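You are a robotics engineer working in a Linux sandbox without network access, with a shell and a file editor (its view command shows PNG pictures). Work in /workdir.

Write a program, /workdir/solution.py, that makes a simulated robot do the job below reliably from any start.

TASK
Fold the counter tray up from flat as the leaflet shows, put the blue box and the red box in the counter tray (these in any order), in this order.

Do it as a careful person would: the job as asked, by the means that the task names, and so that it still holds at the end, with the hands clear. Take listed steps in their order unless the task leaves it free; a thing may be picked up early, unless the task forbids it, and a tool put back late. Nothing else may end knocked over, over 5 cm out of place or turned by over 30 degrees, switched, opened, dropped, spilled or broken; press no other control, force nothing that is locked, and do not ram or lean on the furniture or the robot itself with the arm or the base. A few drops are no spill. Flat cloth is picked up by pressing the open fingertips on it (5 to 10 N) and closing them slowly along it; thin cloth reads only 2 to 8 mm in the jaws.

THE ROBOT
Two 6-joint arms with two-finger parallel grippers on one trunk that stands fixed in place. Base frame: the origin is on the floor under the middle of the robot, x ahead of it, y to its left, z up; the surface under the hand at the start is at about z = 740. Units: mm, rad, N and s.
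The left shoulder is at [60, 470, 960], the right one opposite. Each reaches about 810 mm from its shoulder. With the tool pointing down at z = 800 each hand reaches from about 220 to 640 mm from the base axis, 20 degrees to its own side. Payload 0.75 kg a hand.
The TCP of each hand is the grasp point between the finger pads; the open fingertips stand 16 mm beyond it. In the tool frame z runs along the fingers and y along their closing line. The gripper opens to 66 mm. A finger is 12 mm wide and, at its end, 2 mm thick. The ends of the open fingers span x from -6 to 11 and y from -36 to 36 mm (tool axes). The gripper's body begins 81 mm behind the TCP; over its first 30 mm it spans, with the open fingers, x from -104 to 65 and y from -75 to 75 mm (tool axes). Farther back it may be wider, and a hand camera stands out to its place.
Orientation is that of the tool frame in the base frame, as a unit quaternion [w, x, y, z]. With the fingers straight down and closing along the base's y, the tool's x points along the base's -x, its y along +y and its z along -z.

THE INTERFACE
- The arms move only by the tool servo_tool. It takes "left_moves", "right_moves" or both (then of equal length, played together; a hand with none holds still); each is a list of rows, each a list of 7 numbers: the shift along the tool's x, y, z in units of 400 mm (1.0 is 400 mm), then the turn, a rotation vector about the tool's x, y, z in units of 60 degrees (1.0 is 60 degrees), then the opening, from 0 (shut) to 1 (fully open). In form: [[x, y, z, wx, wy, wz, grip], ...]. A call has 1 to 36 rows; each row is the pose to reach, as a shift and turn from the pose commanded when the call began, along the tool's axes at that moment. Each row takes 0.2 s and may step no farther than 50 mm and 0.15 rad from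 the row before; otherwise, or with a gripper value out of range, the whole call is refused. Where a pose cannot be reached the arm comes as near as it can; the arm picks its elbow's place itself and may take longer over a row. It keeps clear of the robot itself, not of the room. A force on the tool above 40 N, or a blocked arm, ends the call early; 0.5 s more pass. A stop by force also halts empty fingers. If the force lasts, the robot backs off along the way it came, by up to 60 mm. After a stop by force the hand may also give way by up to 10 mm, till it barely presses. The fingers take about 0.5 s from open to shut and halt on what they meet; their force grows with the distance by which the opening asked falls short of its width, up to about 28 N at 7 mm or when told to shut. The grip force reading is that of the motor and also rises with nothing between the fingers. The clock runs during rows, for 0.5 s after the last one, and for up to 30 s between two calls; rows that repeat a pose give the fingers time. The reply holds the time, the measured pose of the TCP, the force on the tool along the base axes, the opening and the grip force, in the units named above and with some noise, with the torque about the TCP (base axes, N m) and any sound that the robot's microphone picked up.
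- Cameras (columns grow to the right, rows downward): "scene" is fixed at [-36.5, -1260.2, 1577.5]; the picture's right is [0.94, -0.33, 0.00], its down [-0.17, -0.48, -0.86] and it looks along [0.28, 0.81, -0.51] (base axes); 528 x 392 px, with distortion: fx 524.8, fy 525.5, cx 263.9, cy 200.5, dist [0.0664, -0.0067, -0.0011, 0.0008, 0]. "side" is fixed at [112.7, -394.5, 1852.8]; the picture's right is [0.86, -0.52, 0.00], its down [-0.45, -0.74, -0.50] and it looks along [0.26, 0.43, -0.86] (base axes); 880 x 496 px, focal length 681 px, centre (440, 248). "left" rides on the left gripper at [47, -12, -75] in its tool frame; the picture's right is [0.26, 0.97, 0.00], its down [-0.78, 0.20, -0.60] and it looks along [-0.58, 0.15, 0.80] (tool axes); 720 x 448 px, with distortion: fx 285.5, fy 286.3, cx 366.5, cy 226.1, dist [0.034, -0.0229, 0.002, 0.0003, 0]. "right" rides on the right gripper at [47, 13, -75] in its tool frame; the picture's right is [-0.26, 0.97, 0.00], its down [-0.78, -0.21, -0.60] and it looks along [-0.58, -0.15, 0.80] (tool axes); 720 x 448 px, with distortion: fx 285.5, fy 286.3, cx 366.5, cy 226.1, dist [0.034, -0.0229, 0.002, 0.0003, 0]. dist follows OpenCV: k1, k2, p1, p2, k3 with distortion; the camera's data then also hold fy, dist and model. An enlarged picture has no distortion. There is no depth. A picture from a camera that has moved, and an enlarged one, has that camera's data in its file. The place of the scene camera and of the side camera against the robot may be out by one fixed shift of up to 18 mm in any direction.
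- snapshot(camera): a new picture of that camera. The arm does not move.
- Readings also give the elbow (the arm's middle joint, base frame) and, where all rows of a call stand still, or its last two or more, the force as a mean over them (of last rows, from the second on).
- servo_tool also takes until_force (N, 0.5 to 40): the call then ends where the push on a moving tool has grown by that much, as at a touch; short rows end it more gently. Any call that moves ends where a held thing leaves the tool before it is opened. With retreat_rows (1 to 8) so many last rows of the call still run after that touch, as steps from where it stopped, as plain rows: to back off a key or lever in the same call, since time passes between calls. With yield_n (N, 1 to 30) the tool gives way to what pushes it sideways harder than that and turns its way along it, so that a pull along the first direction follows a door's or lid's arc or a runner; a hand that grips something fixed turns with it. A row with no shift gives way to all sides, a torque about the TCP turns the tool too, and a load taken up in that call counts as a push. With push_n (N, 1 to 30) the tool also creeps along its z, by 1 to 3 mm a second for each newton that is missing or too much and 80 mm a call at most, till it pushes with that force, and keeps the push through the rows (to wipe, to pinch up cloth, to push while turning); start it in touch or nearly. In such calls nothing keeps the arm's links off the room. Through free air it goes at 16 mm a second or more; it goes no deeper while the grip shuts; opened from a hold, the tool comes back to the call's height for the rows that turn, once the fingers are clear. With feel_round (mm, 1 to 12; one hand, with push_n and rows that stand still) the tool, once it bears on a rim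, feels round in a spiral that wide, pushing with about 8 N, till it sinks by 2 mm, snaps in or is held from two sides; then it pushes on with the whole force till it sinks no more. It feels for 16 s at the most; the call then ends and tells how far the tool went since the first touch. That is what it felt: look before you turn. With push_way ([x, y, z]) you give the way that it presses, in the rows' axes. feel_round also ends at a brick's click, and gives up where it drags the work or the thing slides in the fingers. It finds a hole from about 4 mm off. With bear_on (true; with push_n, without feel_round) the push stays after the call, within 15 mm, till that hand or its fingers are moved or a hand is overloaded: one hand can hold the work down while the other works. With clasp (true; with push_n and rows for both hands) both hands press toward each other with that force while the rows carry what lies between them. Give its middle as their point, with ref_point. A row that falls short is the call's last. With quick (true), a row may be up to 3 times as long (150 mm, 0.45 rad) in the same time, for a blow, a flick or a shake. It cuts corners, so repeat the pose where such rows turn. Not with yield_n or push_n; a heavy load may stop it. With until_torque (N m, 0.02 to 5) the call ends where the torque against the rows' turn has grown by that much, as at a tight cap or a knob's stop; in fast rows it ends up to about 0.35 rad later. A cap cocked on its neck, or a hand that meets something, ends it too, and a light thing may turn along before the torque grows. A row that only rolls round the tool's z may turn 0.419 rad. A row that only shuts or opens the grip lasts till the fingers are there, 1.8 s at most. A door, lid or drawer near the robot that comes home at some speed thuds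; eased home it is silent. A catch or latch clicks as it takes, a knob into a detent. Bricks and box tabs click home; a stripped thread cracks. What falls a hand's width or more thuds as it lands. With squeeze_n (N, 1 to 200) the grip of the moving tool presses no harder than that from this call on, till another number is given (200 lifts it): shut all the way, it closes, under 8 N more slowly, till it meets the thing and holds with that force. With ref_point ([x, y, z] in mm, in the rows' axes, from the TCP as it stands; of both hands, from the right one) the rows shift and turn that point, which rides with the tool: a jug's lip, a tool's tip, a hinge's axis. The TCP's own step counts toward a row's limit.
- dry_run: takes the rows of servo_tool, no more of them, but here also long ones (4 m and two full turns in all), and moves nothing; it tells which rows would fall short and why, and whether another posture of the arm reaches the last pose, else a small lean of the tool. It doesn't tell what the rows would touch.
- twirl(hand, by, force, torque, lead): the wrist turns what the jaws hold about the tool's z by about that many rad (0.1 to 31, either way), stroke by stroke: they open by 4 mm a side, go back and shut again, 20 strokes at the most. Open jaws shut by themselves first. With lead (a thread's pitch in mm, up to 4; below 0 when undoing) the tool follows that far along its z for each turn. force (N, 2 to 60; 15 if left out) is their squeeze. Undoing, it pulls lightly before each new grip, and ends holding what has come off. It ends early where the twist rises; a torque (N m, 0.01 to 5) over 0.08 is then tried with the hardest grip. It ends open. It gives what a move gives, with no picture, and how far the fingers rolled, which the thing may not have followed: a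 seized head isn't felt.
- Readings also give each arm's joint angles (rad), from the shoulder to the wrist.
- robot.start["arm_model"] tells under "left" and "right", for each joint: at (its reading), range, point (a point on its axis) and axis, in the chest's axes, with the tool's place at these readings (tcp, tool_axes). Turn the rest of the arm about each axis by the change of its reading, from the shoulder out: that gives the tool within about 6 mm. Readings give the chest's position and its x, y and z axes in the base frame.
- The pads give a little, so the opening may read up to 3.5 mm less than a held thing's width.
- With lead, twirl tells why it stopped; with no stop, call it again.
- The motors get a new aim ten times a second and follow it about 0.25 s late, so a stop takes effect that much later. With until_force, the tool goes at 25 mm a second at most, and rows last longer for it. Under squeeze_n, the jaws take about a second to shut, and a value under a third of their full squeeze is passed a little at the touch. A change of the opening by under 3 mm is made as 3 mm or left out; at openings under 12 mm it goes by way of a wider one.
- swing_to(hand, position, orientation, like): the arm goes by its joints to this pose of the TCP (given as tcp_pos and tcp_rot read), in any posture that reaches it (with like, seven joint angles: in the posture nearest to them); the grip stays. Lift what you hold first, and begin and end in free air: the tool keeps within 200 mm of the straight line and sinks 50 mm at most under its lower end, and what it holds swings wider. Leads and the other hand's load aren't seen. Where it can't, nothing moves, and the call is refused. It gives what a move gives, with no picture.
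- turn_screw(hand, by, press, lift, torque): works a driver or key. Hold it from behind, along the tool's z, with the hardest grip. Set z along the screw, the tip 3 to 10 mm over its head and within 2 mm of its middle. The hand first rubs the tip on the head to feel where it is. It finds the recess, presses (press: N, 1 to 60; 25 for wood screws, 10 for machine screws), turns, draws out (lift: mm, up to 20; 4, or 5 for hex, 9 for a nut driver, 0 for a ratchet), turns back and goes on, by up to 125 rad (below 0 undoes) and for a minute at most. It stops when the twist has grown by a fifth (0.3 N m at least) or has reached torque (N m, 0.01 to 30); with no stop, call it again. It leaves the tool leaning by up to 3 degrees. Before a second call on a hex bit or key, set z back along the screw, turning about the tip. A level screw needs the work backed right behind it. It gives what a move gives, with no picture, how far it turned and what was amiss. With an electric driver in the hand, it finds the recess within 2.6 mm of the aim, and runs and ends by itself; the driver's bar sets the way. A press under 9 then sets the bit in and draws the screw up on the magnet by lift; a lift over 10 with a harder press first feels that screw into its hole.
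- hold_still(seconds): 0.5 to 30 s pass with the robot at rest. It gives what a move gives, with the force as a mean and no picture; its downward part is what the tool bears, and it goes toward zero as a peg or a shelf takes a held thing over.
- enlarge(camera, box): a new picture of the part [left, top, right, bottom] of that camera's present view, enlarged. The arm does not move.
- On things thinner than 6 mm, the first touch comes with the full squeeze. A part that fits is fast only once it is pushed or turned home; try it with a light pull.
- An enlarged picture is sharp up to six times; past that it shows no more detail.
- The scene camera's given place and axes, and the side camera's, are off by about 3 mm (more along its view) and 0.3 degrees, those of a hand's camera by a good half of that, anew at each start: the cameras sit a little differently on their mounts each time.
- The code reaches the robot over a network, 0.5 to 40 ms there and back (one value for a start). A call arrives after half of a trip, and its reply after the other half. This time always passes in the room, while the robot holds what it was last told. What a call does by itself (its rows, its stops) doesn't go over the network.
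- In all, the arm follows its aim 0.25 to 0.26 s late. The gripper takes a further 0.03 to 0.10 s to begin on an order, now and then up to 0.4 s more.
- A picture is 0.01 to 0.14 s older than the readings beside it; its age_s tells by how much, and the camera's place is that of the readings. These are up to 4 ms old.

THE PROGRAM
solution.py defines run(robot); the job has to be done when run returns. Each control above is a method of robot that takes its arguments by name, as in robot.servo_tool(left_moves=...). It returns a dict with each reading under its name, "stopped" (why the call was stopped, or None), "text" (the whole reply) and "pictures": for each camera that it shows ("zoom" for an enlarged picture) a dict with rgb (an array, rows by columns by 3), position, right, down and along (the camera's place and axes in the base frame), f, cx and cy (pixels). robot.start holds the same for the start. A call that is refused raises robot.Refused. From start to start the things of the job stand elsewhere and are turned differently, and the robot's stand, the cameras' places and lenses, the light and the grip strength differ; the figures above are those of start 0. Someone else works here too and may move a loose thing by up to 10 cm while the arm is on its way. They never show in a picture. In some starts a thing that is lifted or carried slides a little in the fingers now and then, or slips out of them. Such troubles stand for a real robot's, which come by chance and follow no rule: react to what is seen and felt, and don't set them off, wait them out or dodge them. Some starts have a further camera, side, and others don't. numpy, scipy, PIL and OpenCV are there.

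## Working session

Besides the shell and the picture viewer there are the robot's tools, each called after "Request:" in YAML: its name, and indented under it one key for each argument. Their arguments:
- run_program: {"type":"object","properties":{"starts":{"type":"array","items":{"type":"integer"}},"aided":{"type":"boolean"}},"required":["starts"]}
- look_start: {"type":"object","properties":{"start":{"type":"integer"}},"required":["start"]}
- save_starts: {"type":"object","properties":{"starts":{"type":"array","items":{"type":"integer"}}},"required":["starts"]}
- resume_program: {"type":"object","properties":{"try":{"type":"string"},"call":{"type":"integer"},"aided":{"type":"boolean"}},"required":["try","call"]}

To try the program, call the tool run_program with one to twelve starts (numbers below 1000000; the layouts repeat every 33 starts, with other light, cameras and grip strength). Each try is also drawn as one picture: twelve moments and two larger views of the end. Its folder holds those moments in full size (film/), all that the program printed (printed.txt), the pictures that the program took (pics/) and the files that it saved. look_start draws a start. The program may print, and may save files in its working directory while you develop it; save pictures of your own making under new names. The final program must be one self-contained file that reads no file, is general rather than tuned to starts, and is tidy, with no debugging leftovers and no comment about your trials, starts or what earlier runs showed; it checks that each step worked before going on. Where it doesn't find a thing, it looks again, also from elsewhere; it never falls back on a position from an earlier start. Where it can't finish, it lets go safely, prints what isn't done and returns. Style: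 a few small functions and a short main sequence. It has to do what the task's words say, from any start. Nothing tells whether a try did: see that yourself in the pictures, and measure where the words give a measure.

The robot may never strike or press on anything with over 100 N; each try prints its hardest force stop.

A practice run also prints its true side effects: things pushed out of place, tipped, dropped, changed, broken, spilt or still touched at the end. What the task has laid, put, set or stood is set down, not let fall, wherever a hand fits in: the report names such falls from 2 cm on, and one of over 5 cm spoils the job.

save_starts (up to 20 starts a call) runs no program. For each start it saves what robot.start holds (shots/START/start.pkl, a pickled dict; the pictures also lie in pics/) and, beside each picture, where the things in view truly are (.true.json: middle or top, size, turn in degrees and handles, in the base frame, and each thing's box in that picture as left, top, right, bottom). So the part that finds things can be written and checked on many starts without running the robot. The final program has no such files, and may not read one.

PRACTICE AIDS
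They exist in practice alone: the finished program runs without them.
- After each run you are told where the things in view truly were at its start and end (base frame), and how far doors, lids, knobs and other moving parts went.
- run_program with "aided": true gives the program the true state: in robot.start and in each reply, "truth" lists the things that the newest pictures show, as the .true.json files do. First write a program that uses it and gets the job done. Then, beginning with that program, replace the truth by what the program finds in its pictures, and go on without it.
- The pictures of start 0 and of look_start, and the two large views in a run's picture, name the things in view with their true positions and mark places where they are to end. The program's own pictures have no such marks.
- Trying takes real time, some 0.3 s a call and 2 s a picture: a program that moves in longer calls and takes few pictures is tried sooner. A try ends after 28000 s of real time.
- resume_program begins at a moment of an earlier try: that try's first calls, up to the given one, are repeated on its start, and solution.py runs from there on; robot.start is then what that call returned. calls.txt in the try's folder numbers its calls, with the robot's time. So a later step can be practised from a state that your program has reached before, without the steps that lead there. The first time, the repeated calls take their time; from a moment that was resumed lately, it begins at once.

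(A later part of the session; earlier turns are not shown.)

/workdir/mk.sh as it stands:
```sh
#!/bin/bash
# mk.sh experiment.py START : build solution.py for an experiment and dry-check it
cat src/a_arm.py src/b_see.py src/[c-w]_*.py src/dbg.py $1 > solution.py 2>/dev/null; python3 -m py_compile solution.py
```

View /workdir/runs/068_start16501/film.png

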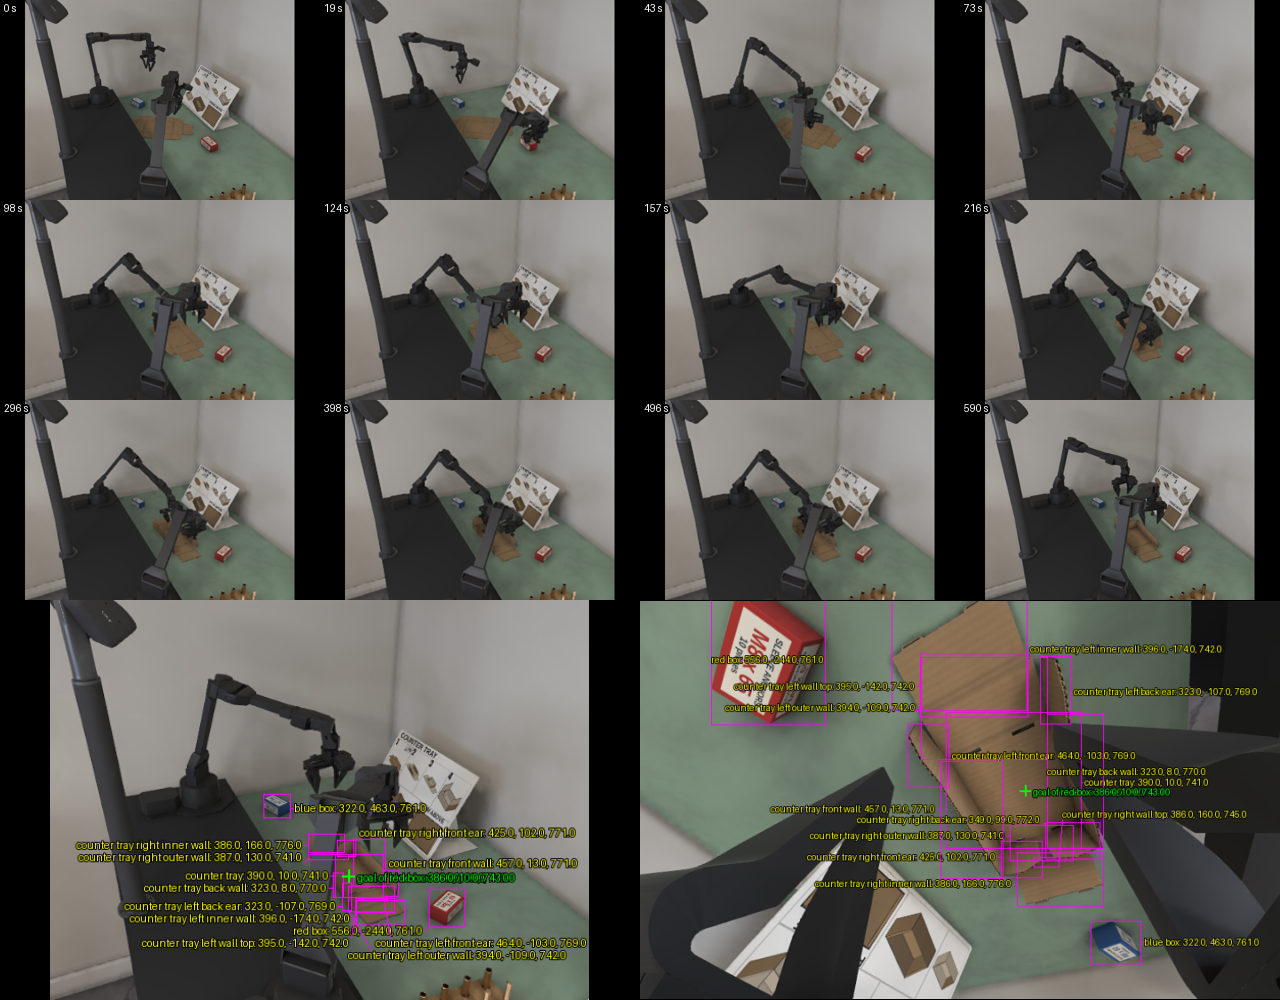

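```bash
cd /workdir && sed -n 408,570p src/c_fold.py; cat src/dbg.py; cat e17.py; cat rs.sh; cat e18.py | head -50
```

```text
def under_end(end, angle, reach):
    """The lower fingertip under an end's flap, which stands at this angle, so far from its foot."""
    return fingertip(vec(25, 91 * end, 1.5) + reach * end * turn(X, end * angle) @ Y, turn(X, -52 * end) @ facing(0, 90), -Z)


def raise_end(rig, hand):
    """The holder lifts the tray so that the hand gets under the end's flap; the hand then breaks its top crease."""
    end, holder = SIDE[hand], OTHER[hand]
    grip = on_far_wall(holder, rig.tray["wall", 1])

    def around(outer, dip, width):
        tip = vec(0, 91 * end, 3) + 50 * end * turn(X, end * outer) @ Y
        return fingertip(tip, turn(X, end * (dip - 90)) @ facing(0, 90), -end * Y, width)

    rig.travel({hand: [under_end(end, 2, 134).plus(80 * Z)]})
    rig.travel({hand: [under_end(end, 2, 134)]})
    rig.move({holder: [grip, grip.plus(28 * Z)]}, 8, wait=1)
    rig.move({hand: [under_end(end, 2, 104)]}, 10)
    hold_upright(rig, holder)
    rig.move({hand: [under_end(end, angle, reach) for angle, reach in ((12, 104), (25, 100), (35, 85))]}, 10)
    rig.move({hand: [around(*row) for row in ((70, 40, 34), (45, 60, 26), (25, 85, 24), (8, 108, 20), (4, 118, 16))]}, 10, wait=2)
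    show(rig, hand, 'broken')  # DBG
    rig.move({hand: [around(15, 90, 40), around(15, 90, 50).plus(80 * Z)]}, 15)
    locate(rig, [hand], [{("outer", end): outer, ("top", end): top} for outer, top in ((15, 40), (0, 0))])
    if rig.tray["outer", end] + rig.tray["top", end] < 35:
        raise Failed("the end's flap doesn't come up")


def astride_end(end, y, z, dip, width, press):
    """The outer fingertip at this place behind an end wall, the other one over or inside the wall."""
    R = turn(X, end * (dip - 90))
    return Pose(vec(0, y * end, z) - end * width / 2 * R @ Y, R @ facing(0, 90), width, -press * Z - end * Y)


RAISE = [(213, 22, 36, 30, 0), (168, 27, 36, 45, 0), (123, 32, 36, 48, 0), (108, 41, 36, 50, 0), (95, 44, 36, 50, 0)]
ROLL = [(93.5, 43, 55, 46, 1), (92.5, 37, 62, 36, 3), (92.5, 34, 75, 29, 5), (92.5, 28, 85, 25, 5)]
TUCK = [(92.5, 20, 93, 30, 3), (92.5, 10, 96, 34, 1), (92.5, 10, 96, 20, 0), (92.5, 12, 92, 15, 0)]
ROCK = [(92.5, 14, 84, 14, 0), (92.5, 14, 84, 5, 1), (92.5, 14, 97, 5, 6), (92.5, 14, 97, 14, 3)]
LEAVE = [(102, 14, 90, 30, 0), (102, 90, 90, 30, 0)]


def roll_end(rig, hand):
    """Rolls the inner wall over the ears. Rocking the hand while it pinches the double wall draws the tabs into their slots."""
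    def along(rows, step, wait=0):
        rig.move({hand: [astride_end(SIDE[hand], *row) for row in rows]}, step, wait)

    clicks, start = rig.clicks, astride_end(SIDE[hand], *RAISE[0]).pushing(0 * Z)
    rig.travel({hand: [start.plus(80 * Z), start]}, 25)
    along(RAISE + ROLL, 7)
    show(rig, hand, 'roll')  # DBG
    if rig.arms[hand].lagging() > 12:
        along((RAISE + ROLL)[:1:-1], 15)
        raise Failed("the inner wall doesn't go down")
    along(TUCK, 6)
    for _ in range(4):
        for row in ROCK:
            along([row], 6, 1)
        show(rig, hand, 'rock')  # DBG
        if rig.clicks > clicks:
            break
    along(LEAVE, 20)


def press_end(rig, hand):
    """Presses a rolled end wall's tabs home."""
    top = Pose(vec(0, 86 * SIDE[hand], RIM), facing(-90 * SIDE[hand], 91), 40)
    rig.travel({hand: [top.plus(50 * Z), top.plus(10 * Z)]})
    rig.settle(hand)
    rig.move({hand: [top.pushing(-force * Z) for force in (0, 8, 16, 22)]}, wait=3)
    show(rig, hand, 'pressed')  # DBG
    rig.move({hand: [top, top.plus(50 * Z)]})


def locate_end(rig, end):
    """Looks whether an end is flat, creased, sprung open or rolled."""
    shapes = ((0, 0, 0), (15, 40, 0), (50, 45, 60), (90, 90, 90))
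    locate(rig, guesses=[{("outer", end): outer, ("top", end): top, ("inner", end): inner} for outer, top, inner in shapes])


def fold_end(rig, hand):
    end, holder, clicks = SIDE[hand], OTHER[hand], rig.clicks
    if rig.tray["ear", -1, end] > 70:
        locate_end(rig, end)
    else:
        locate(rig)
    align(rig)
    grip_far_wall(rig, holder)
    for side in (1, -1):
        if rig.tray["ear", side, end] < 70:
            fold_ear(rig, hand, side)
    locate(rig, [hand])
    if rig.tray["outer", end] + rig.tray["top", end] < 35:
        raise_end(rig, hand)
    else:
        hold_upright(rig, holder)
    roll_end(rig, hand)
    rig.move({holder: [on_far_wall(holder, 90, 20, height) for height in (36, 36, 106)]})
    locate_end(rig, end)
    if rig.tray["outer", end] > 80:
        press_end(rig, hand)
    if rig.clicks == clicks:
        raise Failed("the tabs didn't click home")
    rig.tray.update({(crease, end): 90 for crease in ("outer", "top", "inner")})


# ---------------------------------------------------------------- the job

def put_back(rig, colour, hand, grasp):
    """Sets a held box down where it was picked up."""
    box, arm = rig.boxes[colour], rig.arms[hand]
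    here = arm.tips(arm.q) @ Frame(grasp.p, grasp.R).inverse()
    below = Frame(np.r_[here.p[:2], TABLE], here.R)
    if below.steps_to(place_of(box), 15, 0.3) > 1:
        for place in (below, place_of(box)):
            carry(rig, hand, grasp, place, OVER_WALLS)
    set_down(rig, colour, hand, grasp, place_of(box), box["z"])


def let_go(rig):
    """Puts a held box back, loosens both grips and lifts the hands clear."""
    for _ in range(3):
        with suppress(Failed):
            if rig.held:
                put_back(rig, *rig.held)
    for hand, _ in product(sorted(SIDE, key=lambda hand: -rig.arms[hand].width), range(3)):
        here = Pose(*rig.tips(hand), min(OPEN, rig.arms[hand].width + 25))
        if here.p[2] < 110 and not rig.held:
            with suppress(Failed):
                rig.move({hand: [here, here, here.plus((130 - here.p[2]) * Z)]}, 15, squeeze_n=200)


def attempt(rig, step, *args):
    for _ in range(TRIES):
        try:
            step(rig, *args)
            return True
        except Failed as trouble:
            print(trouble)
            let_go(rig)
    return False


STEPS = {"lay out the blank": (make_room,), "fold up the long walls": (fold_long_walls,),
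         "fold the left end": (fold_end, "left"), "fold the right end": (fold_end, "right"),
         "put in the blue box": (load, "blue"), "put in the red box": (load, "red"), "see both boxes in the tray": (inspect,)}
TRIES = 4


def run(robot):
    rig, to_do = Rig(robot), list(STEPS)
    rig = spy(robot)  # DBG
    while to_do and attempt(rig, *STEPS[to_do[0]]):
        to_do.pop(0)
    print("Not done: " + ", ".join(to_do) if to_do else "The tray is folded and both boxes are in it.")
import pickle,time
np.set_printoptions(suppress=True,linewidth=200,precision=1)
say=print
DBG=[]
def print(*a): DBG.append(' '.join(map(str,a)))
class Spy:
    """wraps robot: logs replies"""
    def __init__(s,robot): s.r=robot; s.start=robot.start; s.Refused=robot.Refused; s.last=dict(robot.start); s.log=[]; s.rig=None; s.T={}; s.take(robot.start)
    def take(s,r):
        if 'truth' in r: s.T.update({t['name'].replace('counter tray ',''):t for t in r['truth']})
    def __getattr__(s,n):
        def f(**k):
            r=getattr(s.r,n)(**k); s.last.update(r); s.take(r)
            if n=='servo_tool':
                for l in r['text'].split('\n'):
                    if l and ('reach' in l or not l.startswith(('left','right','chest','time','stops so'))): print('   >>',l[:200])
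            s.log.append((n,{k:v for k,v in r.items() if k!='pictures'},{h:(tuple(a.command),a.goal,a.way,a.push,a.errors,a.lag.copy(),a.doubt.astype('f4'),a.opening,a.trim) for h,a in s.rig.arms.items()},tuple(s.rig.frame),dict(s.rig.tray),{c:dict(b) for c,b in s.rig.boxes.items()}))
            return r
        return f
    def save(s): open('dbg.txt','w').write('\n'.join(DBG)+'\n'); pickle.dump(s.log,open('log.pkl','wb'))
def spy(robot):
    s=Spy(robot); s.rig=Rig(s); return s.rig
def true_place(G):
    t=G.robot.T['counter tray']; return vec(*t['centre'][:2],t['yaw']%180-90)
def truth(G):
    T=G.robot.T; o={}
    if 'counter tray' not in T: return o
    t=T['counter tray']; flip=np.cos(np.radians(t['yaw']-90-G.tray['yaw']))<0; L,R,N,F=('left','right','front','back') if flip else ('right','left','back','front')
    o=dict(x=t['centre'][0],y=t['centre'][1],yaw=(t['yaw']-G.tray['yaw'])%180-90+G.tray['yaw'])
    for s,a in((1,F),(-1,N)):
        o['wall',s]=T.get(a+' wall',{}).get('now')
        for e,b in((1,L),(-1,R)):
            o['ear',s,e]=T.get(f'{b} {a} ear',{}).get('now')
            for k,n in(('outer','outer wall'),('top','wall top'),('inner','inner wall')): o[k,e]=T.get(b+' '+n,{}).get('now')
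    return {k:v for k,v in o.items() if v is not None}
def check(G,tag):
    o=''
    if tag not in BOXES:
        for k,v in truth(G).items():
            d=G.tray[k]-v
            if isinstance(k,str): o+=' %.1f'%d
            elif abs(d)>(1.5 if k[0]=='wall' else 5): o+=' %s%+d'%(k[0][:2]+''.join('+-'[i<0] for i in k[1:]),round(d))
    for c,b in G.boxes.items():
        t=G.robot.T.get(c+' box')
        if t and tag in(c,'found'): o+=' %s %d,%d,%d'%(c,round(b['x']-t['centre'][0]),round(b['y']-t['centre'][1]),round((b['yaw']-t['yaw']+90)%180-90))
    print('#%d'%len(G.robot.log),tag,o)
def angles(G):
    T=G.robot.T
    if 'counter tray' not in T: return ''
    t=T['counter tray']; L,R,N,F=('left','right','front','back') if t['yaw']<0 else ('right','left','back','front')
    g=lambda n:'%d'%round(T[n]['now']) if n in T else '?'
    end=lambda e:f"{g(e+' '+N+' ear')},{g(e+' '+F+' ear')}|{g(e+' outer wall')},{g(e+' wall top')},{g(e+' inner wall')}"
    return f"N{g(N+' wall')} F{g(F+' wall')} L[{end(L)}] R[{end(R)}] @{f0(G.frame.inverse().point(t['centre']))} {t['yaw']%180-90:.0f} t{t['tilt']}"
def f0(v): return ','.join('%d'%round(x) for x in v)
def f1(v): return ','.join('%.1f'%x for x in v)
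def show(G,h,tag=''):
    a=G.arms[h]; p,R=G.tips(h); low=5*R[:,0]*np.clip(R[2,0]*10,-1,1)
    print(tag,h[0],f0(p-low-R[:,1]*a.width/2),'/',f0(p-low+R[:,1]*a.width/2),'w%.1f'%a.width,'err',f0(p-(G.frame.inverse()@a.tips(a.goal)).p),'F',f0(a.force@G.frame.R),angles(G))
def pic(G,cam='scene',at=(0,0,30),r=200):
    P=G.robot.start.setdefault('pictures',{})
    if cam not in P: P[cam]=G.robot.snapshot(camera=cam)['pictures'][cam]
    c=P[cam]; d=G.frame.point(at)-c['position']; z=d@c['along']
    u,v=c['cx']+c['f']*(d@c['right'])/z,c['cy']+c['f']*(d@c['down'])/z; k=c['f']*r/z; H,W=c['rgb'].shape[:2]
    G.robot.enlarge(camera=cam,box=[int(max(0,u-k)),int(max(0,v-k*H/W)),int(min(W,u+k)),int(min(H,v+k*H/W))])
def setcal(G,c):
    for h,a in G.arms.items(): a.errors=np.array(c[h])
def run(robot):
    G=spy(robot)
    try: exp(G)
    except Failed as e: say('FAILED',str(e)[:100])
    finally: G.robot.save()
CAL31={'left': [[-0.0079, 0.0005, -0.0001, 0.0173, -0.0442, 0.0721], [-8.9122, 0.3048, -0.184, -0.0071, 0.0037, -0.0], [-2.0449, -0.2154, -0.3782, -0.0026, 0.0018, 0.0014]], 'right': [[-0.0162, -0.0006, -0.0004, 0.04, -0.0132, 0.0125], [-4.355, -0.4958, -0.8002, 0.0078, 0.0036, 0.0], [-0.2267, 0.3077, 3.1589, 0.0016, -0.0022, -0.0013]]}
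def home(G,hands=SIDE): G.travel({h:[Pose(vec(-20,SIDE[h]*230,150),facing(-SIDE[h]*60,80))] for h in hands})
def warm(G):
    for x,y,z in((20,200,190),(-40,250,120),(10,190,130),(-20,230,150)): G.travel({h:[Pose(vec(x,s*y,z),facing(-s*(60+x),80-x/4))] for h,s in SIDE.items()})
def restore(G):
    import base64
    st,fr,G.tray,G.boxes=pickle.loads(base64.b64decode(STATE))
    for h,a in G.arms.items():
        a.command=Frame(*st[h][0])
        for k,v in zip('goal way push errors lag doubt opening trim'.split(),st[h][1:]): setattr(a,k,np.array(v,float))
        a.doubt=(a.doubt+a.doubt.T)/2
TRIES=3
def attempt(rig, step, *args):
    for _ in range(TRIES):
        try:
            step(rig, *args)
            return True
        except Failed as trouble:
            t='!! #%d %s %s | %s'%(len(rig.robot.log),step.__name__,str(trouble)[:80],angles(rig)); say(t); print(t)
            let_go(rig)
    return False
def exp(G):
    for k,st in STEPS.items():
        print('==',k)
        if not attempt(G,*st): say('NOT DONE',k); return
    say('DONE',angles(G))
#!/bin/bash
# rs.sh experiment.py RUN CALL [OFFSET]: build solution.py for a resume, with the rig's state at that call (exp calls restore(G))
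cat src/a_arm.py src/b_see.py src/[c-w]_*.py src/dbg.py $1 > solution.py
python3 - >> solution.py <<E
import pickle,base64,glob
l=pickle.load(open(glob.glob('runs/$2*')[0]+'/log.pkl','rb'))[$3-1-${4:-0}]
print();print('STATE=%r'%base64.b64encode(pickle.dumps(l[2:6])))
E
python3 -m py_compile solution.py
def exp(G):
    a=G.arms['left']
    G.travel({'left':[Pose(vec(300,70,120),facing(-90,80))]},frame=BASE)
    for lean in (15,8,0):
      o=''
      for x in range(200,290,10):
        R=turn(Y,-lean)@facing(-90,78)
        w=a.command.inverse()@Frame(vec(x,70,760+lean*.5),R)
        r=G.robot.r.dry_run(left_moves=[np.r_[w.p/400,np.degrees(to_rotvec(w.R))/60,1].tolist()])
        m=re.search(r'short by ([\d.]+)',r['text']); o+=' %d:%s'%(x,m[1] if m else '-')
        if x in(200,280) and lean==15: print(r['text'][:300],list(r))
      print(lean,o)
```

```bash
cd /workdir && cat src/b_see.py
```

```text
# ---------------------------------------------------------------- seeing

def tints(rgb):
    """How much redder, bluer and brighter than the green table each pixel is, whatever the light."""
    red, green, blue = np.log(np.moveaxis(rgb, -1, 0) + 8)
    red, blue = red - green, blue - green
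    table = (red + blue < -0.15) & (red < 0.03) & (green > 4)
    if table.sum() < 200:
        return red + 0.12, blue + 0.14, rgb.max(-1) / 120
    return red - np.median(red[table]), blue - np.median(blue[table]), rgb.max(-1) / np.median(rgb[table][:, 1])


class View:
    """A picture without its distortion, where it was taken from, and what each pixel says for or against each thing."""

    def __init__(self, picture, arm=None):
        axes = np.column_stack([picture["right"], picture["down"], picture["along"]])
        self.arm, self.pose = arm, Frame(vec(*picture["position"]), Rotation.from_matrix(axes).as_matrix())
        if arm:
            self.q = arm.q
            self.mount = arm.tcp(arm.q).inverse() @ self.pose
            self.pose = self.pose_with(arm.errors)
        self.lens = np.array([[picture["f"], 0, picture["cx"] - 0.5],
                              [0, picture.get("fy", picture["f"]), picture["cy"] - 0.5], [0, 0, 1]])
        rgb = cv2.undistort(np.asarray(picture["rgb"], np.float32), self.lens, vec(*picture.get("dist", [0] * 5)))
        rgb = cv2.GaussianBlur(rgb, (0, 0), 0.7)
        self.rgb = rgb  # DBG
        self.redness, blueness, brightness = tints(rgb)
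        self.table = (np.hypot(self.redness, blueness) < 0.08) & (brightness > 0.35)
        self.card = np.hypot(self.redness - 0.32, (blueness + 0.18) / 1.5) < 0.1
        between = (blueness < 0.05 - 0.3 * self.redness) & (brightness > 0.35) | self.card
        pale = (brightness > 0.8) & (np.hypot(self.redness - 0.13, blueness - 0.12) < 0.1)
        ground = np.float32(self.table + 0.2 * self.card)
        self.evidence = {"tray": np.where(between, np.clip((self.redness - 0.16) * 10, -1, 1), np.float32(pale) / -2),
                         "red": (self.redness + blueness > 0.6) - ground,
                         "blue": (blueness - self.redness > 0.4) - ground}

    def pose_with(self, errors):
        return (self.arm.true_tcp(self.q, errors) @ self.mount).nudged(*errors[2].reshape(2, 3))

    def pixels(self, points, pose=None):
        rays = (pose or self.pose).inverse().point(points) @ self.lens.T
        return np.where(rays[..., 2:] > 10, rays[..., :2] / np.maximum(rays[..., 2:], 10), np.nan)

    def silhouette(self, solids):
        """The mask of some convex solids, each given by its corners."""
        mask = np.zeros(self.table.shape, np.uint8)
        for pixels in np.split(self.pixels(np.concatenate(solids)), np.cumsum([len(solid) for solid in solids[:-1]], dtype=int)):
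            if not np.isnan(pixels).any():
                cv2.fillConvexPoly(mask, cv2.convexHull(np.int32(pixels * 16)), 1, shift=4)
        return mask


def sample(image, pixels):
    return map_coordinates(image, np.nan_to_num([pixels[..., 1], pixels[..., 0]], nan=-1), order=int(image.dtype != bool))


# A quarter of the blank's outer edge, clockwise.
OUTLINE = [((0, 210.3), (21, 210.3)), ((23, 213.5), (44, 213.5)), ((46, 210.3), (57.7, 210.3)), ((57.7, 210.3), (61.3, 150)),
           ((70, 146.5), (103.5, 146.5)), ((103.5, 146.5), (117, 122)), ((117, 122), (119.5, 87.5)), ((121.3, 87.5), (121.3, 0))]


def outline_points():
    """Points along the blank's edge, and the outward direction at each."""
    points, normals = [], []
    for a, b in np.pad(np.array(OUTLINE), ((0, 0), (0, 0), (0, 1))):
        count = int(np.linalg.norm(b - a) / 5)
        for mirror in ((1, 1, 1), (1, -1, 1), (-1, 1, 1), (-1, -1, 1)):
            points += [(a + (b - a) * (i + 0.5) / count) * mirror for i in range(count)]
            normals += [np.cross(Z, unit(b - a)) * mirror] * count
    return np.array(points), np.array(normals)


def card_edges(view, pixels, outward, span):
    """Where, along each outward direction, card gives way to table; and whether it does."""
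    along = np.arange(-span - 4, span + 4.1, 0.5)
    lines = pixels[:, None] + outward[:, None] * along[:, None]
    red = sample(view.redness, lines)
    drop = (red[:, 6:-10] - red[:, 10:-6]) * sample(view.card, lines[:, :-16]) * sample(view.table, lines[:, 16:])
    best = np.clip(drop.argmax(1), 1, drop.shape[1] - 2)
    before, at, after = (drop[np.arange(len(best)), best + i] for i in (-1, 0, 1))
    shift = along[8:-8][best] + 0.25 * np.clip((after - before) / (2 * at - before - after + 1e-9), -2, 2)
    return pixels + outward * shift[:, None], at > 0.05


def fit_outline(view, blank):
    """The camera's pose in the flat blank's frame and the weights for misses of that pose, or None."""
    points, normals = outline_points()
    guess = blank.inverse() @ view.pose
    points[:, 2] = np.where(((guess.p - points) * normals).sum(1) > 0, 1, 3)
    x = np.zeros(6)
    for span in (40, 30, 20, 10, 6, 4, 4):
        def seen(where, x):
            return view.pixels(where, guess.nudged(x[:3], x[3:] / 200))
        pixels = seen(points, x)
        outward = unit(seen(points + np.cross(Z, normals), x) - pixels) @ [[0, 1], [-1, 0]]
        edges, found = card_edges(view, pixels, outward, span)
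        if found.sum() < 40:
            return None
        fit = least_squares(lambda x: np.r_[((seen(points, x) - edges) * outward).sum(1)[found], x * span / 200],
                            x, loss="cauchy", f_scale=span / 6)
        x = fit.x
    if np.median(np.abs(fit.fun)) > 0.5:
        return None
    covariance = 0.4 * np.linalg.inv(fit.jac.T @ fit.jac) + 0.15 * np.eye(6)
    return guess.nudged(x[:3], x[3:] / 200), np.linalg.cholesky(np.linalg.inv(covariance)).T


def calibrate(rig, views):
    """Fits the arms' errors and the flat blank's place to hand views of it, and corrects the views' poses."""
    spread = np.array([[0.012, 0.005, 0.006, 0.04, 0.04, 0.04], [5, 5, 2, 0.006, 0.006, 0], [1.5, 1.5, 3, 0.004, 0.004, 0.004]])
    sightings = [(view, *found) for view in views if (found := fit_outline(view, rig.frame))]

    def unpack(x):
        tray = {**rig.tray, **{key: rig.tray[key] + 30 * shift for key, shift in zip(("x", "y", "yaw"), x[36:])}}
        return dict(zip(SIDE, x[:36].reshape(2, 3, 6) * spread)), tray

    def misses(x):
        errors, tray = unpack(x)
        out = [x]
        for view, pose, weight in sightings:
            miss = (place_of(tray) @ pose).inverse() @ view.pose_with(errors[view.arm.hand])
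            out.append(weight @ np.r_[miss.p, to_rotvec(miss.R) * 200])
        return np.concatenate(out)

    fit = least_squares(misses, np.zeros(39), loss="soft_l1", f_scale=2, max_nfev=15)
    print('cal', ''.join(view.arm.hand[0] for view, *_ in sightings), (fit.fun[39:].reshape(-1, 6) ** 2).mean(1) ** .5)  # DBG
    if not sightings or fit.fun[39:].std() > 3:
        raise Failed("the hand cameras don't agree on where the blank lies")
    errors, rig.tray = unpack(fit.x)
    for view in views:
        view.arm.errors = errors[view.arm.hand]
        view.pose = view.pose_with(view.arm.errors)
    return [view.arm.hand for view, *_ in sightings]


def panel(frame, corners):
    """A solid piece of the card, 3 mm thick."""
    return frame.point([(x, y, z) for x, y in corners for z in (-1.5, 1.5)])


def tray_solids(tray):
    """The tray's panels, given its place and the angles of its creases."""
    floor = Frame(vec(tray["x"], tray["y"], TABLE + 1.5), turn(Z, tray["yaw"]))
    solids = [panel(floor, product((-64, 64), (-91, 91)))]
    for out in (1, -1):
        wall = floor @ Frame(64 * out * X, turn(Y, -out * tray["wall", out]))
        solids.append(panel(wall, product((0, 57.3 * out), (-87.5, 87.5))))
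        for end in (1, -1):
            ear = wall @ Frame(87.5 * end * Y, turn(X, end * tray["ear", out, end]))
            solids.append(panel(ear, EAR * (out, end)))
    for end in (1, -1):
        part, before = floor, 91
        for crease, half, length in (("outer", 65, 58), ("top", 61, 6.5), ("inner", 57.7, 54.8)):
            part, before = part @ Frame(before * end * Y, turn(X, end * tray[crease, end])), length
            solids.append(panel(part, [(x * side, y) for x, y in ((max(half, 61), 0), (half, length * end)) for side in (1, -1)]))
    return solids


EAR = np.array([(2.5, 0), (55.5, 0), (53, 34.5), (39.5, 59), (4, 59)])
CREASES = [*product(("wall", "outer", "top", "inner"), (1, -1)), *product(["ear"], (1, -1), (1, -1))]
RIM = 61
BOX = vec(90, 52, 42)
BOXES = ("blue", "red")
# A box lies flat on the table, in the tray or on its rim; or on its side or end.
LYING = [{"z": z, "size": BOX} for z in (0, 3, RIM)] + [{"z": 0, "size": BOX[order]} for order in ([0, 2, 1], [1, 2, 0])]


def box_solids(box):
    corners = np.array(list(product((-0.5, 0.5), (-0.5, 0.5), (0, 1)))) * box["size"]
    return [on_table(box["x"], box["y"], box["yaw"]).point(corners + box["z"] * Z)]


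def solids_of(thing, state):
    return tray_solids(state) if thing == "tray" else box_solids(state)


def support(views, thing, state):
    """The evidence for a thing within its silhouettes."""
    solids = solids_of(thing, state)
    masks = [view.silhouette(solids) for view in views]
    return sum(cv2.mean(view.evidence[thing], mask)[0] * cv2.countNonZero(mask) for view, mask in zip(views, masks))


def match(views, thing, guess, spread, rounds=1500):
    """The state of a thing whose silhouette best explains the views, by a random search that narrows from the given spread."""
    def score(state):
        return support(views, thing, state) - 10 * sum(((state[key] - guess[key]) / size) ** 2 for key, size in spread.items())

    dice, state, best = np.random.default_rng(0), guess, score(guess)
    for scale in np.geomspace(1, 0.01, rounds):
        steps = dice.normal(size=len(spread)) * (dice.random(len(spread)) < 2 / len(spread)) * scale
        trial = {**state, **{key: state[key] + step * size for (key, size), step in zip(spread.items(), steps)}}
        if steps.any() and (new := score(trial)) > best:
            state, best = trial, new
    return state


def misfit(views, thing, state):
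    """The pixels in and around a thing's silhouette that speak against its state, as a share of those that speak for it."""
    against, favour = 20.0, 1.0
    for view in views:
        mask = view.silhouette(solids_of(thing, state))
        inside, around = view.evidence[thing][mask > 0], view.evidence[thing][cv2.dilate(mask, np.ones((25, 25))) > mask]
        against += (inside < -0.7).sum() + (around > 0.7).sum()
        favour += (inside > 0.7).sum()
    return against / favour


GRID = np.moveaxis(np.mgrid[150:760:5, -460:660:5, TABLE:TABLE + 1], 0, -1)[:, :, 0]


def find(views, thing, shapes):
    """Searches the table for a thing that has one of these shapes."""
    height, size = (3, 90) if thing == "tray" else (25, 30)
    votes = sum(sample(view.evidence[thing] > 0.7, view.pixels(GRID + height * Z)) * 1.0 for view in views)
    x, y, _ = GRID.reshape(-1, 3)[cv2.GaussianBlur(votes, (0, 0), size / 5, borderType=cv2.BORDER_CONSTANT).argmax()]
    found = [match(views, thing, {**shape, "x": x, "y": y, "yaw": yaw}, {"x": size, "y": size, "yaw": 30}, 200)
             for shape in shapes for yaw in (-60, 0, 60)]
    best = max(found, key=lambda state: support(views, thing, state))
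    print('find', thing, [int(support(views, thing, f)) for f in found], round(misfit(views, thing, best), 2))  # DBG
    if misfit(views, thing, best) > 0.6:
        raise Failed(f"the {thing if thing == 'tray' else thing + ' box'} isn't to be seen")
    return {**best, "yaw": (best["yaw"] + 90) % 180 - 90}


def bare(views, points):
    """Whether some view shows the bare table at each point."""
    return np.any([sample(view.table, view.pixels(points)) for view in views], 0)
```

```bash
cd /workdir
ls runs/068_start16501 runs/068_start16501/pics | tr '\n' ' ' | cut -c1-1800; echo; sed -n 125,200p runs/068_start16501/calls.txt | cut -c1-70 | paste - - ; cat mont.py; echo; tail -22 runs/068_start33012/calls.txt | cut -c1-160
```

```text
runs/068_start16501: calls.txt film film.png pics printed.txt solution.py  runs/068_start16501/pics: 000_left.json 000_left.png 000_right.json 000_right.png 000_scene.json 000_scene.png 000_side.json 000_side.png 002_left.json 002_left.png 003_right.json 003_right.png 005_left.json 005_left.png 006_right.json 006_right.png 009_left.json 009_left.png 010_right.json 010_right.png 011_scene.json 011_scene.png 013_right.json 013_right.png 016_right.json 016_right.png 031_right.json 031_right.png 033_left.json 033_left.png 034_right.json 034_right.png 041_left.json 041_left.png 042_right.json 042_right.png 049_left.json 049_left.png 050_right.json 050_right.png 056_left.json 056_left.png 057_right.json 057_right.png 060_left.json 060_left.png 061_right.json 061_right.png 063_left.json 063_left.png 064_right.json 064_right.png 067_left.json 067_left.png 068_right.json 068_right.png 070_left.json 070_left.png 071_right.json 071_right.png 074_left.json 074_left.png 075_right.json 075_right.png 077_left.json 077_left.png 078_right.json 078_right.png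 080_left.json 080_left.png 081_right.json 081_right.png 095_left.json 095_left.png 096_right.json 096_right.png 102_left.json 102_left.png 103_right.json 103_right.png 113_left.json 113_left.png 114_right.json 114_right.png 124_left.json 124_left.png 125_right.json 125_right.png 131_left.json 131_left.png 132_right.json 132_right.png 144_left.json 144_left.png 145_right.json 145_right.png 156_left.json 156_left.png 157_right.json 157_right.png 168_left.json 168_left.png 169_right.json 169_right.png 171_left.json 171_left.png 172_right.json 172_right.png 178_left.json 178_left.png 187_left.json 187_left.png 197_left.json 197_left.png 209_left.json 209_left.png 212_left.json 212_left.png 213_right.json 213_right.png 219_left.json 219_l

125 218.8 s servo_tool	126 220.3 s servo_tool
127 222.3 s servo_tool	128 222.3 s snapshot
129 222.3 s snapshot	130 227.0 s servo_tool
131 228.3 s servo_tool	132 229.2 s servo_tool
133 234.1 s servo_tool	134 264.6 s hold_still
135 267.7 s servo_tool	136 269.2 s servo_tool
137 271.2 s servo_tool	138 271.2 s snapshot
139 271.2 s snapshot	140 274.7 s servo_tool
141 274.7 s snapshot	142 274.8 s snapshot
143 277.5 s servo_tool	144 278.9 s servo_tool
145 281.2 s servo_tool	146 282.1 s servo_tool
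147 282.1 s snapshot	148 285.5 s servo_tool
149 287.3 s servo_tool	150 292.5 s servo_tool
151 295.6 s servo_tool	152 299.1 s servo_tool
153 303.5 s servo_tool	154 305.2 s servo_tool
155 305.2 s snapshot	156 308.7 s servo_tool
157 311.4 s servo_tool	158 317.0 s servo_tool
159 320.1 s servo_tool	160 323.6 s servo_tool
161 327.9 s servo_tool	162 329.7 s servo_tool
163 329.7 s snapshot	164 333.8 s servo_tool
165 335.1 s servo_tool	166 336.8 s servo_tool
167 337.9 s servo_tool	168 340.3 s servo_tool
169 342.4 s servo_tool	170 349.2 s servo_tool
171 354.6 s servo_tool	172 357.7 s servo_tool
173 360.9 s servo_tool	174 360.9 s snapshot
175 364.2 s servo_tool	176 365.9 s servo_tool
177 365.9 s snapshot	178 366.0 s snapshot
179 371.4 s servo_tool	180 372.5 s servo_tool
181 374.8 s servo_tool	182 375.7 s servo_tool
183 375.8 s snapshot	184 378.3 s servo_tool
185 382.6 s servo_tool	186 390.4 s servo_tool
187 397.6 s servo_tool	188 400.5 s servo_tool
189 402.2 s servo_tool	190 403.2 s servo_tool
191 405.7 s servo_tool	192 406.6 s servo_tool
193 409.1 s servo_tool	194 410.1 s servo_tool
195 412.6 s servo_tool	196 413.5 s servo_tool
197 416.0 s servo_tool	198 416.9 s servo_tool
199 419.4 s servo_tool	200 420.4 s servo_tool
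import cv2,numpy as np,sys
def mont(files,out,cols,w=None,labels=None):
    ims=[]
    for i,f in enumerate(files):
        im=cv2.imread(f) if isinstance(f,str) else f
        if w: im=cv2.resize(im,(w,int(im.shape[0]*w/im.shape[1])),interpolation=cv2.INTER_AREA)
        im=im.copy()
        if labels: cv2.putText(im,str(labels[i]),(5,20),0,0.6,(0,255,255),2)
        ims.append(im)
    H=max(i.shape[0] for i in ims);W=max(i.shape[1] for i in ims)
    rows=(len(ims)+cols-1)//cols
    M=np.zeros((rows*H,cols*W,3),np.uint8)
    for i,im in enumerate(ims): M[i//cols*H:i//cols*H+im.shape[0],i%cols*W:i%cols*W+im.shape[1]]=im
    cv2.imwrite(out,M)
if __name__=='__main__':
    import os
    fs=sys.argv[4:]
    mont(fs,sys.argv[1],int(sys.argv[2]),int(sys.argv[3]) or None,[os.path.basename(f)[:-4] for f in fs])

284 584.0 s servo_tool
285 587.2 s servo_tool
286 587.2 s snapshot
287 587.2 s snapshot
288 591.3 s servo_tool
289 591.3 s snapshot
290 592.6 s servo_tool
291 592.6 s snapshot
292 593.6 s servo_tool
293 594.8 s servo_tool
294 597.1 s servo_tool
295 600.3 s servo_tool
296 600.3 s snapshot
297 600.3 s snapshot
298 604.3 s servo_tool
299 604.3 s snapshot
300 605.6 s servo_tool
301 605.6 s snapshot
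302 606.6 s servo_tool
303 608.0 s servo_tool
304 609.1 s servo_tool
305 612.1 s servo_tool
```

```bash
cd /workdir && ./mk.sh e17.py && grep -h -A1 broken runs/05[1-5]_*/dbg.txt runs/060_*/dbg.txt | grep broken | sed -E 's/err.*N([0-9])/N\1/' | cut -c1-110 | awk '{print $2,$3,$5,$6,($2=="l"?$9:$10)}' | paste - -
```

```text
l 2,143,8 2,157,16 w16.2 L[92,92|5,85,12]	r 2,-156,16 2,-142,9 w15.1 R[92,93|5,86,12]
l 1,141,8 1,154,15 w14.8 L[92,91|5,90,11]	r 0,-156,15 1,-142,8 w15.1 R[94,94|5,87,12]
l 1,142,8 1,156,15 w15.7 L[93,92|5,86,12]	r 1,-157,15 1,-142,7 w16.8 R[92,92|4,87,12]
l 1,142,8 1,157,16 w17.3 L[92,92|5,85,12]	r 2,-155,15 2,-141,8 w15.0 R[94,91|6,88,12]
l 1,143,8 1,156,15 w14.6 L[94,94|6,85,14]	r 1,-155,14 1,-142,7 w14.4 R[96,93|5,92,11]
l 2,143,8 2,158,16 w17.0 L[91,94|5,84,12]	r 1,-155,15 1,-140,8 w15.9 R[94,94|4,88,12]
l 1,142,8 1,157,16 w17.4 L[94,95|6,85,12]	r 0,-155,15 0,-141,8 w15.1 R[93,92|6,87,12]
l 2,142,9 2,156,16 w15.3 L[92,92|6,84,12]	r 2,-157,16 2,-142,8 w17.1 R[93,91|6,85,12]
l 1,142,8 1,157,16 w17.1 L[92,101|5,84,12]	r 2,-155,16 2,-141,9 w15.4 R[92,91|6,88,11]
l 2,142,7 1,157,15 w17.0 L[95,96|5,87,12]	r 1,-157,16 1,-142,7 w17.8 R[94,93|5,86,12]
l 1,143,9 1,156,16 w15.6 L[94,95|6,84,12]	r 1,-156,16 1,-143,9 w14.8 R[95,92|6,87,12]
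l 1,142,9 1,156,16 w16.0 L[92,94|6,85,14]	r 2,-157,14 3,-144,7 w14.8 R[94,92|4,86,12]
l 1,143,8 1,157,16 w15.9 L[93,92|6,88,12]	r 2,-157,17 2,-142,9 w17.4 R[94,92|6,86,12]
l 2,142,8 2,155,15 w15.4 L[92,92|6,88,12]	r 2,-156,16 2,-142,9 w15.9 R[92,94|5,91,11]
l 1,142,7 1,157,14 w16.2 L[94,92|5,87,12]	r 2,-158,15 2,-143,7 w16.4 R[93,91|5,86,12]
l 1,143,8 1,157,15 w15.7 L[92,92|5,86,12]	r 1,-155,15 1,-141,8 w15.6 R[94,92|4,90,11]
l 1,142,7 1,157,15 w16.7 L[92,93|6,88,12]	r 1,-156,16 2,-143,9 w15.1 R[95,93|6,84,12]
l 2,142,9 2,157,17 w17.2 L[91,94|6,85,12]	r 2,-155,15 2,-142,8 w15.4 R[94,95|5,87,13]
l 2,141,7 2,157,15 w17.4 L[95,95|5,86,12]	r 0,-154,15 1,-140,8 w15.9 R[94,93|4,87,14]
l 0,142,9 0,157,17 w16.6 L[93,92|7,87,11]	r 2,-156,16 2,-142,9 w16.1 R[92,94|5,85,12]
l 1,141,8 1,157,16 w17.1 L[92,92|6,87,12]	r 1,-156,16 1,-142,8 w16.5 R[95,93|6,89,11]
l 1,141,9 1,155,16 w15.3 L[95,92|6,85,12]	r 1,-156,16 1,-142,8 w15.5 R[91,94|5,87,12]
l 1,143,8 1,156,15 w15.1 L[92,101|5,85,12]	r 1,-156,15 1,-142,7 w16.2 R[94,95|5,87,12]
l 2,143,8 2,157,15 w16.2 L[93,95|6,83,14]	r 1,-156,17 1,-142,9 w16.2 R[92,92|6,86,12]
l 1,142,8 1,155,15 w14.8 L[91,97|4,84,15]	r 3,-157,16 3,-143,8 w16.0 R[93,92|5,82,15]
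l 1,142,8 1,156,16 w15.8 L[93,95|6,89,11]	r 2,-157,15 2,-143,8 w15.0 R[96,92|5,87,12]
l 1,142,7 1,157,15 w16.6 L[94,92|5,86,12]	r 2,-157,17 2,-141,9 w17.3 R[92,94|7,86,11]
l 1,142,8 1,157,16 w17.1 L[94,95|5,87,12]	r 1,-155,15 1,-141,8 w15.4 R[93,94|5,88,12]
l 1,143,9 1,157,16 w16.0 L[92,92|7,86,12]	r 2,-157,15 2,-142,8 w16.0 R[92,91|5,87,12]
l 1,143,7 1,157,14 w15.8 L[92,92|4,89,12]	r 1,-157,15 1,-142,7 w16.8 R[94,94|4,88,12]
```

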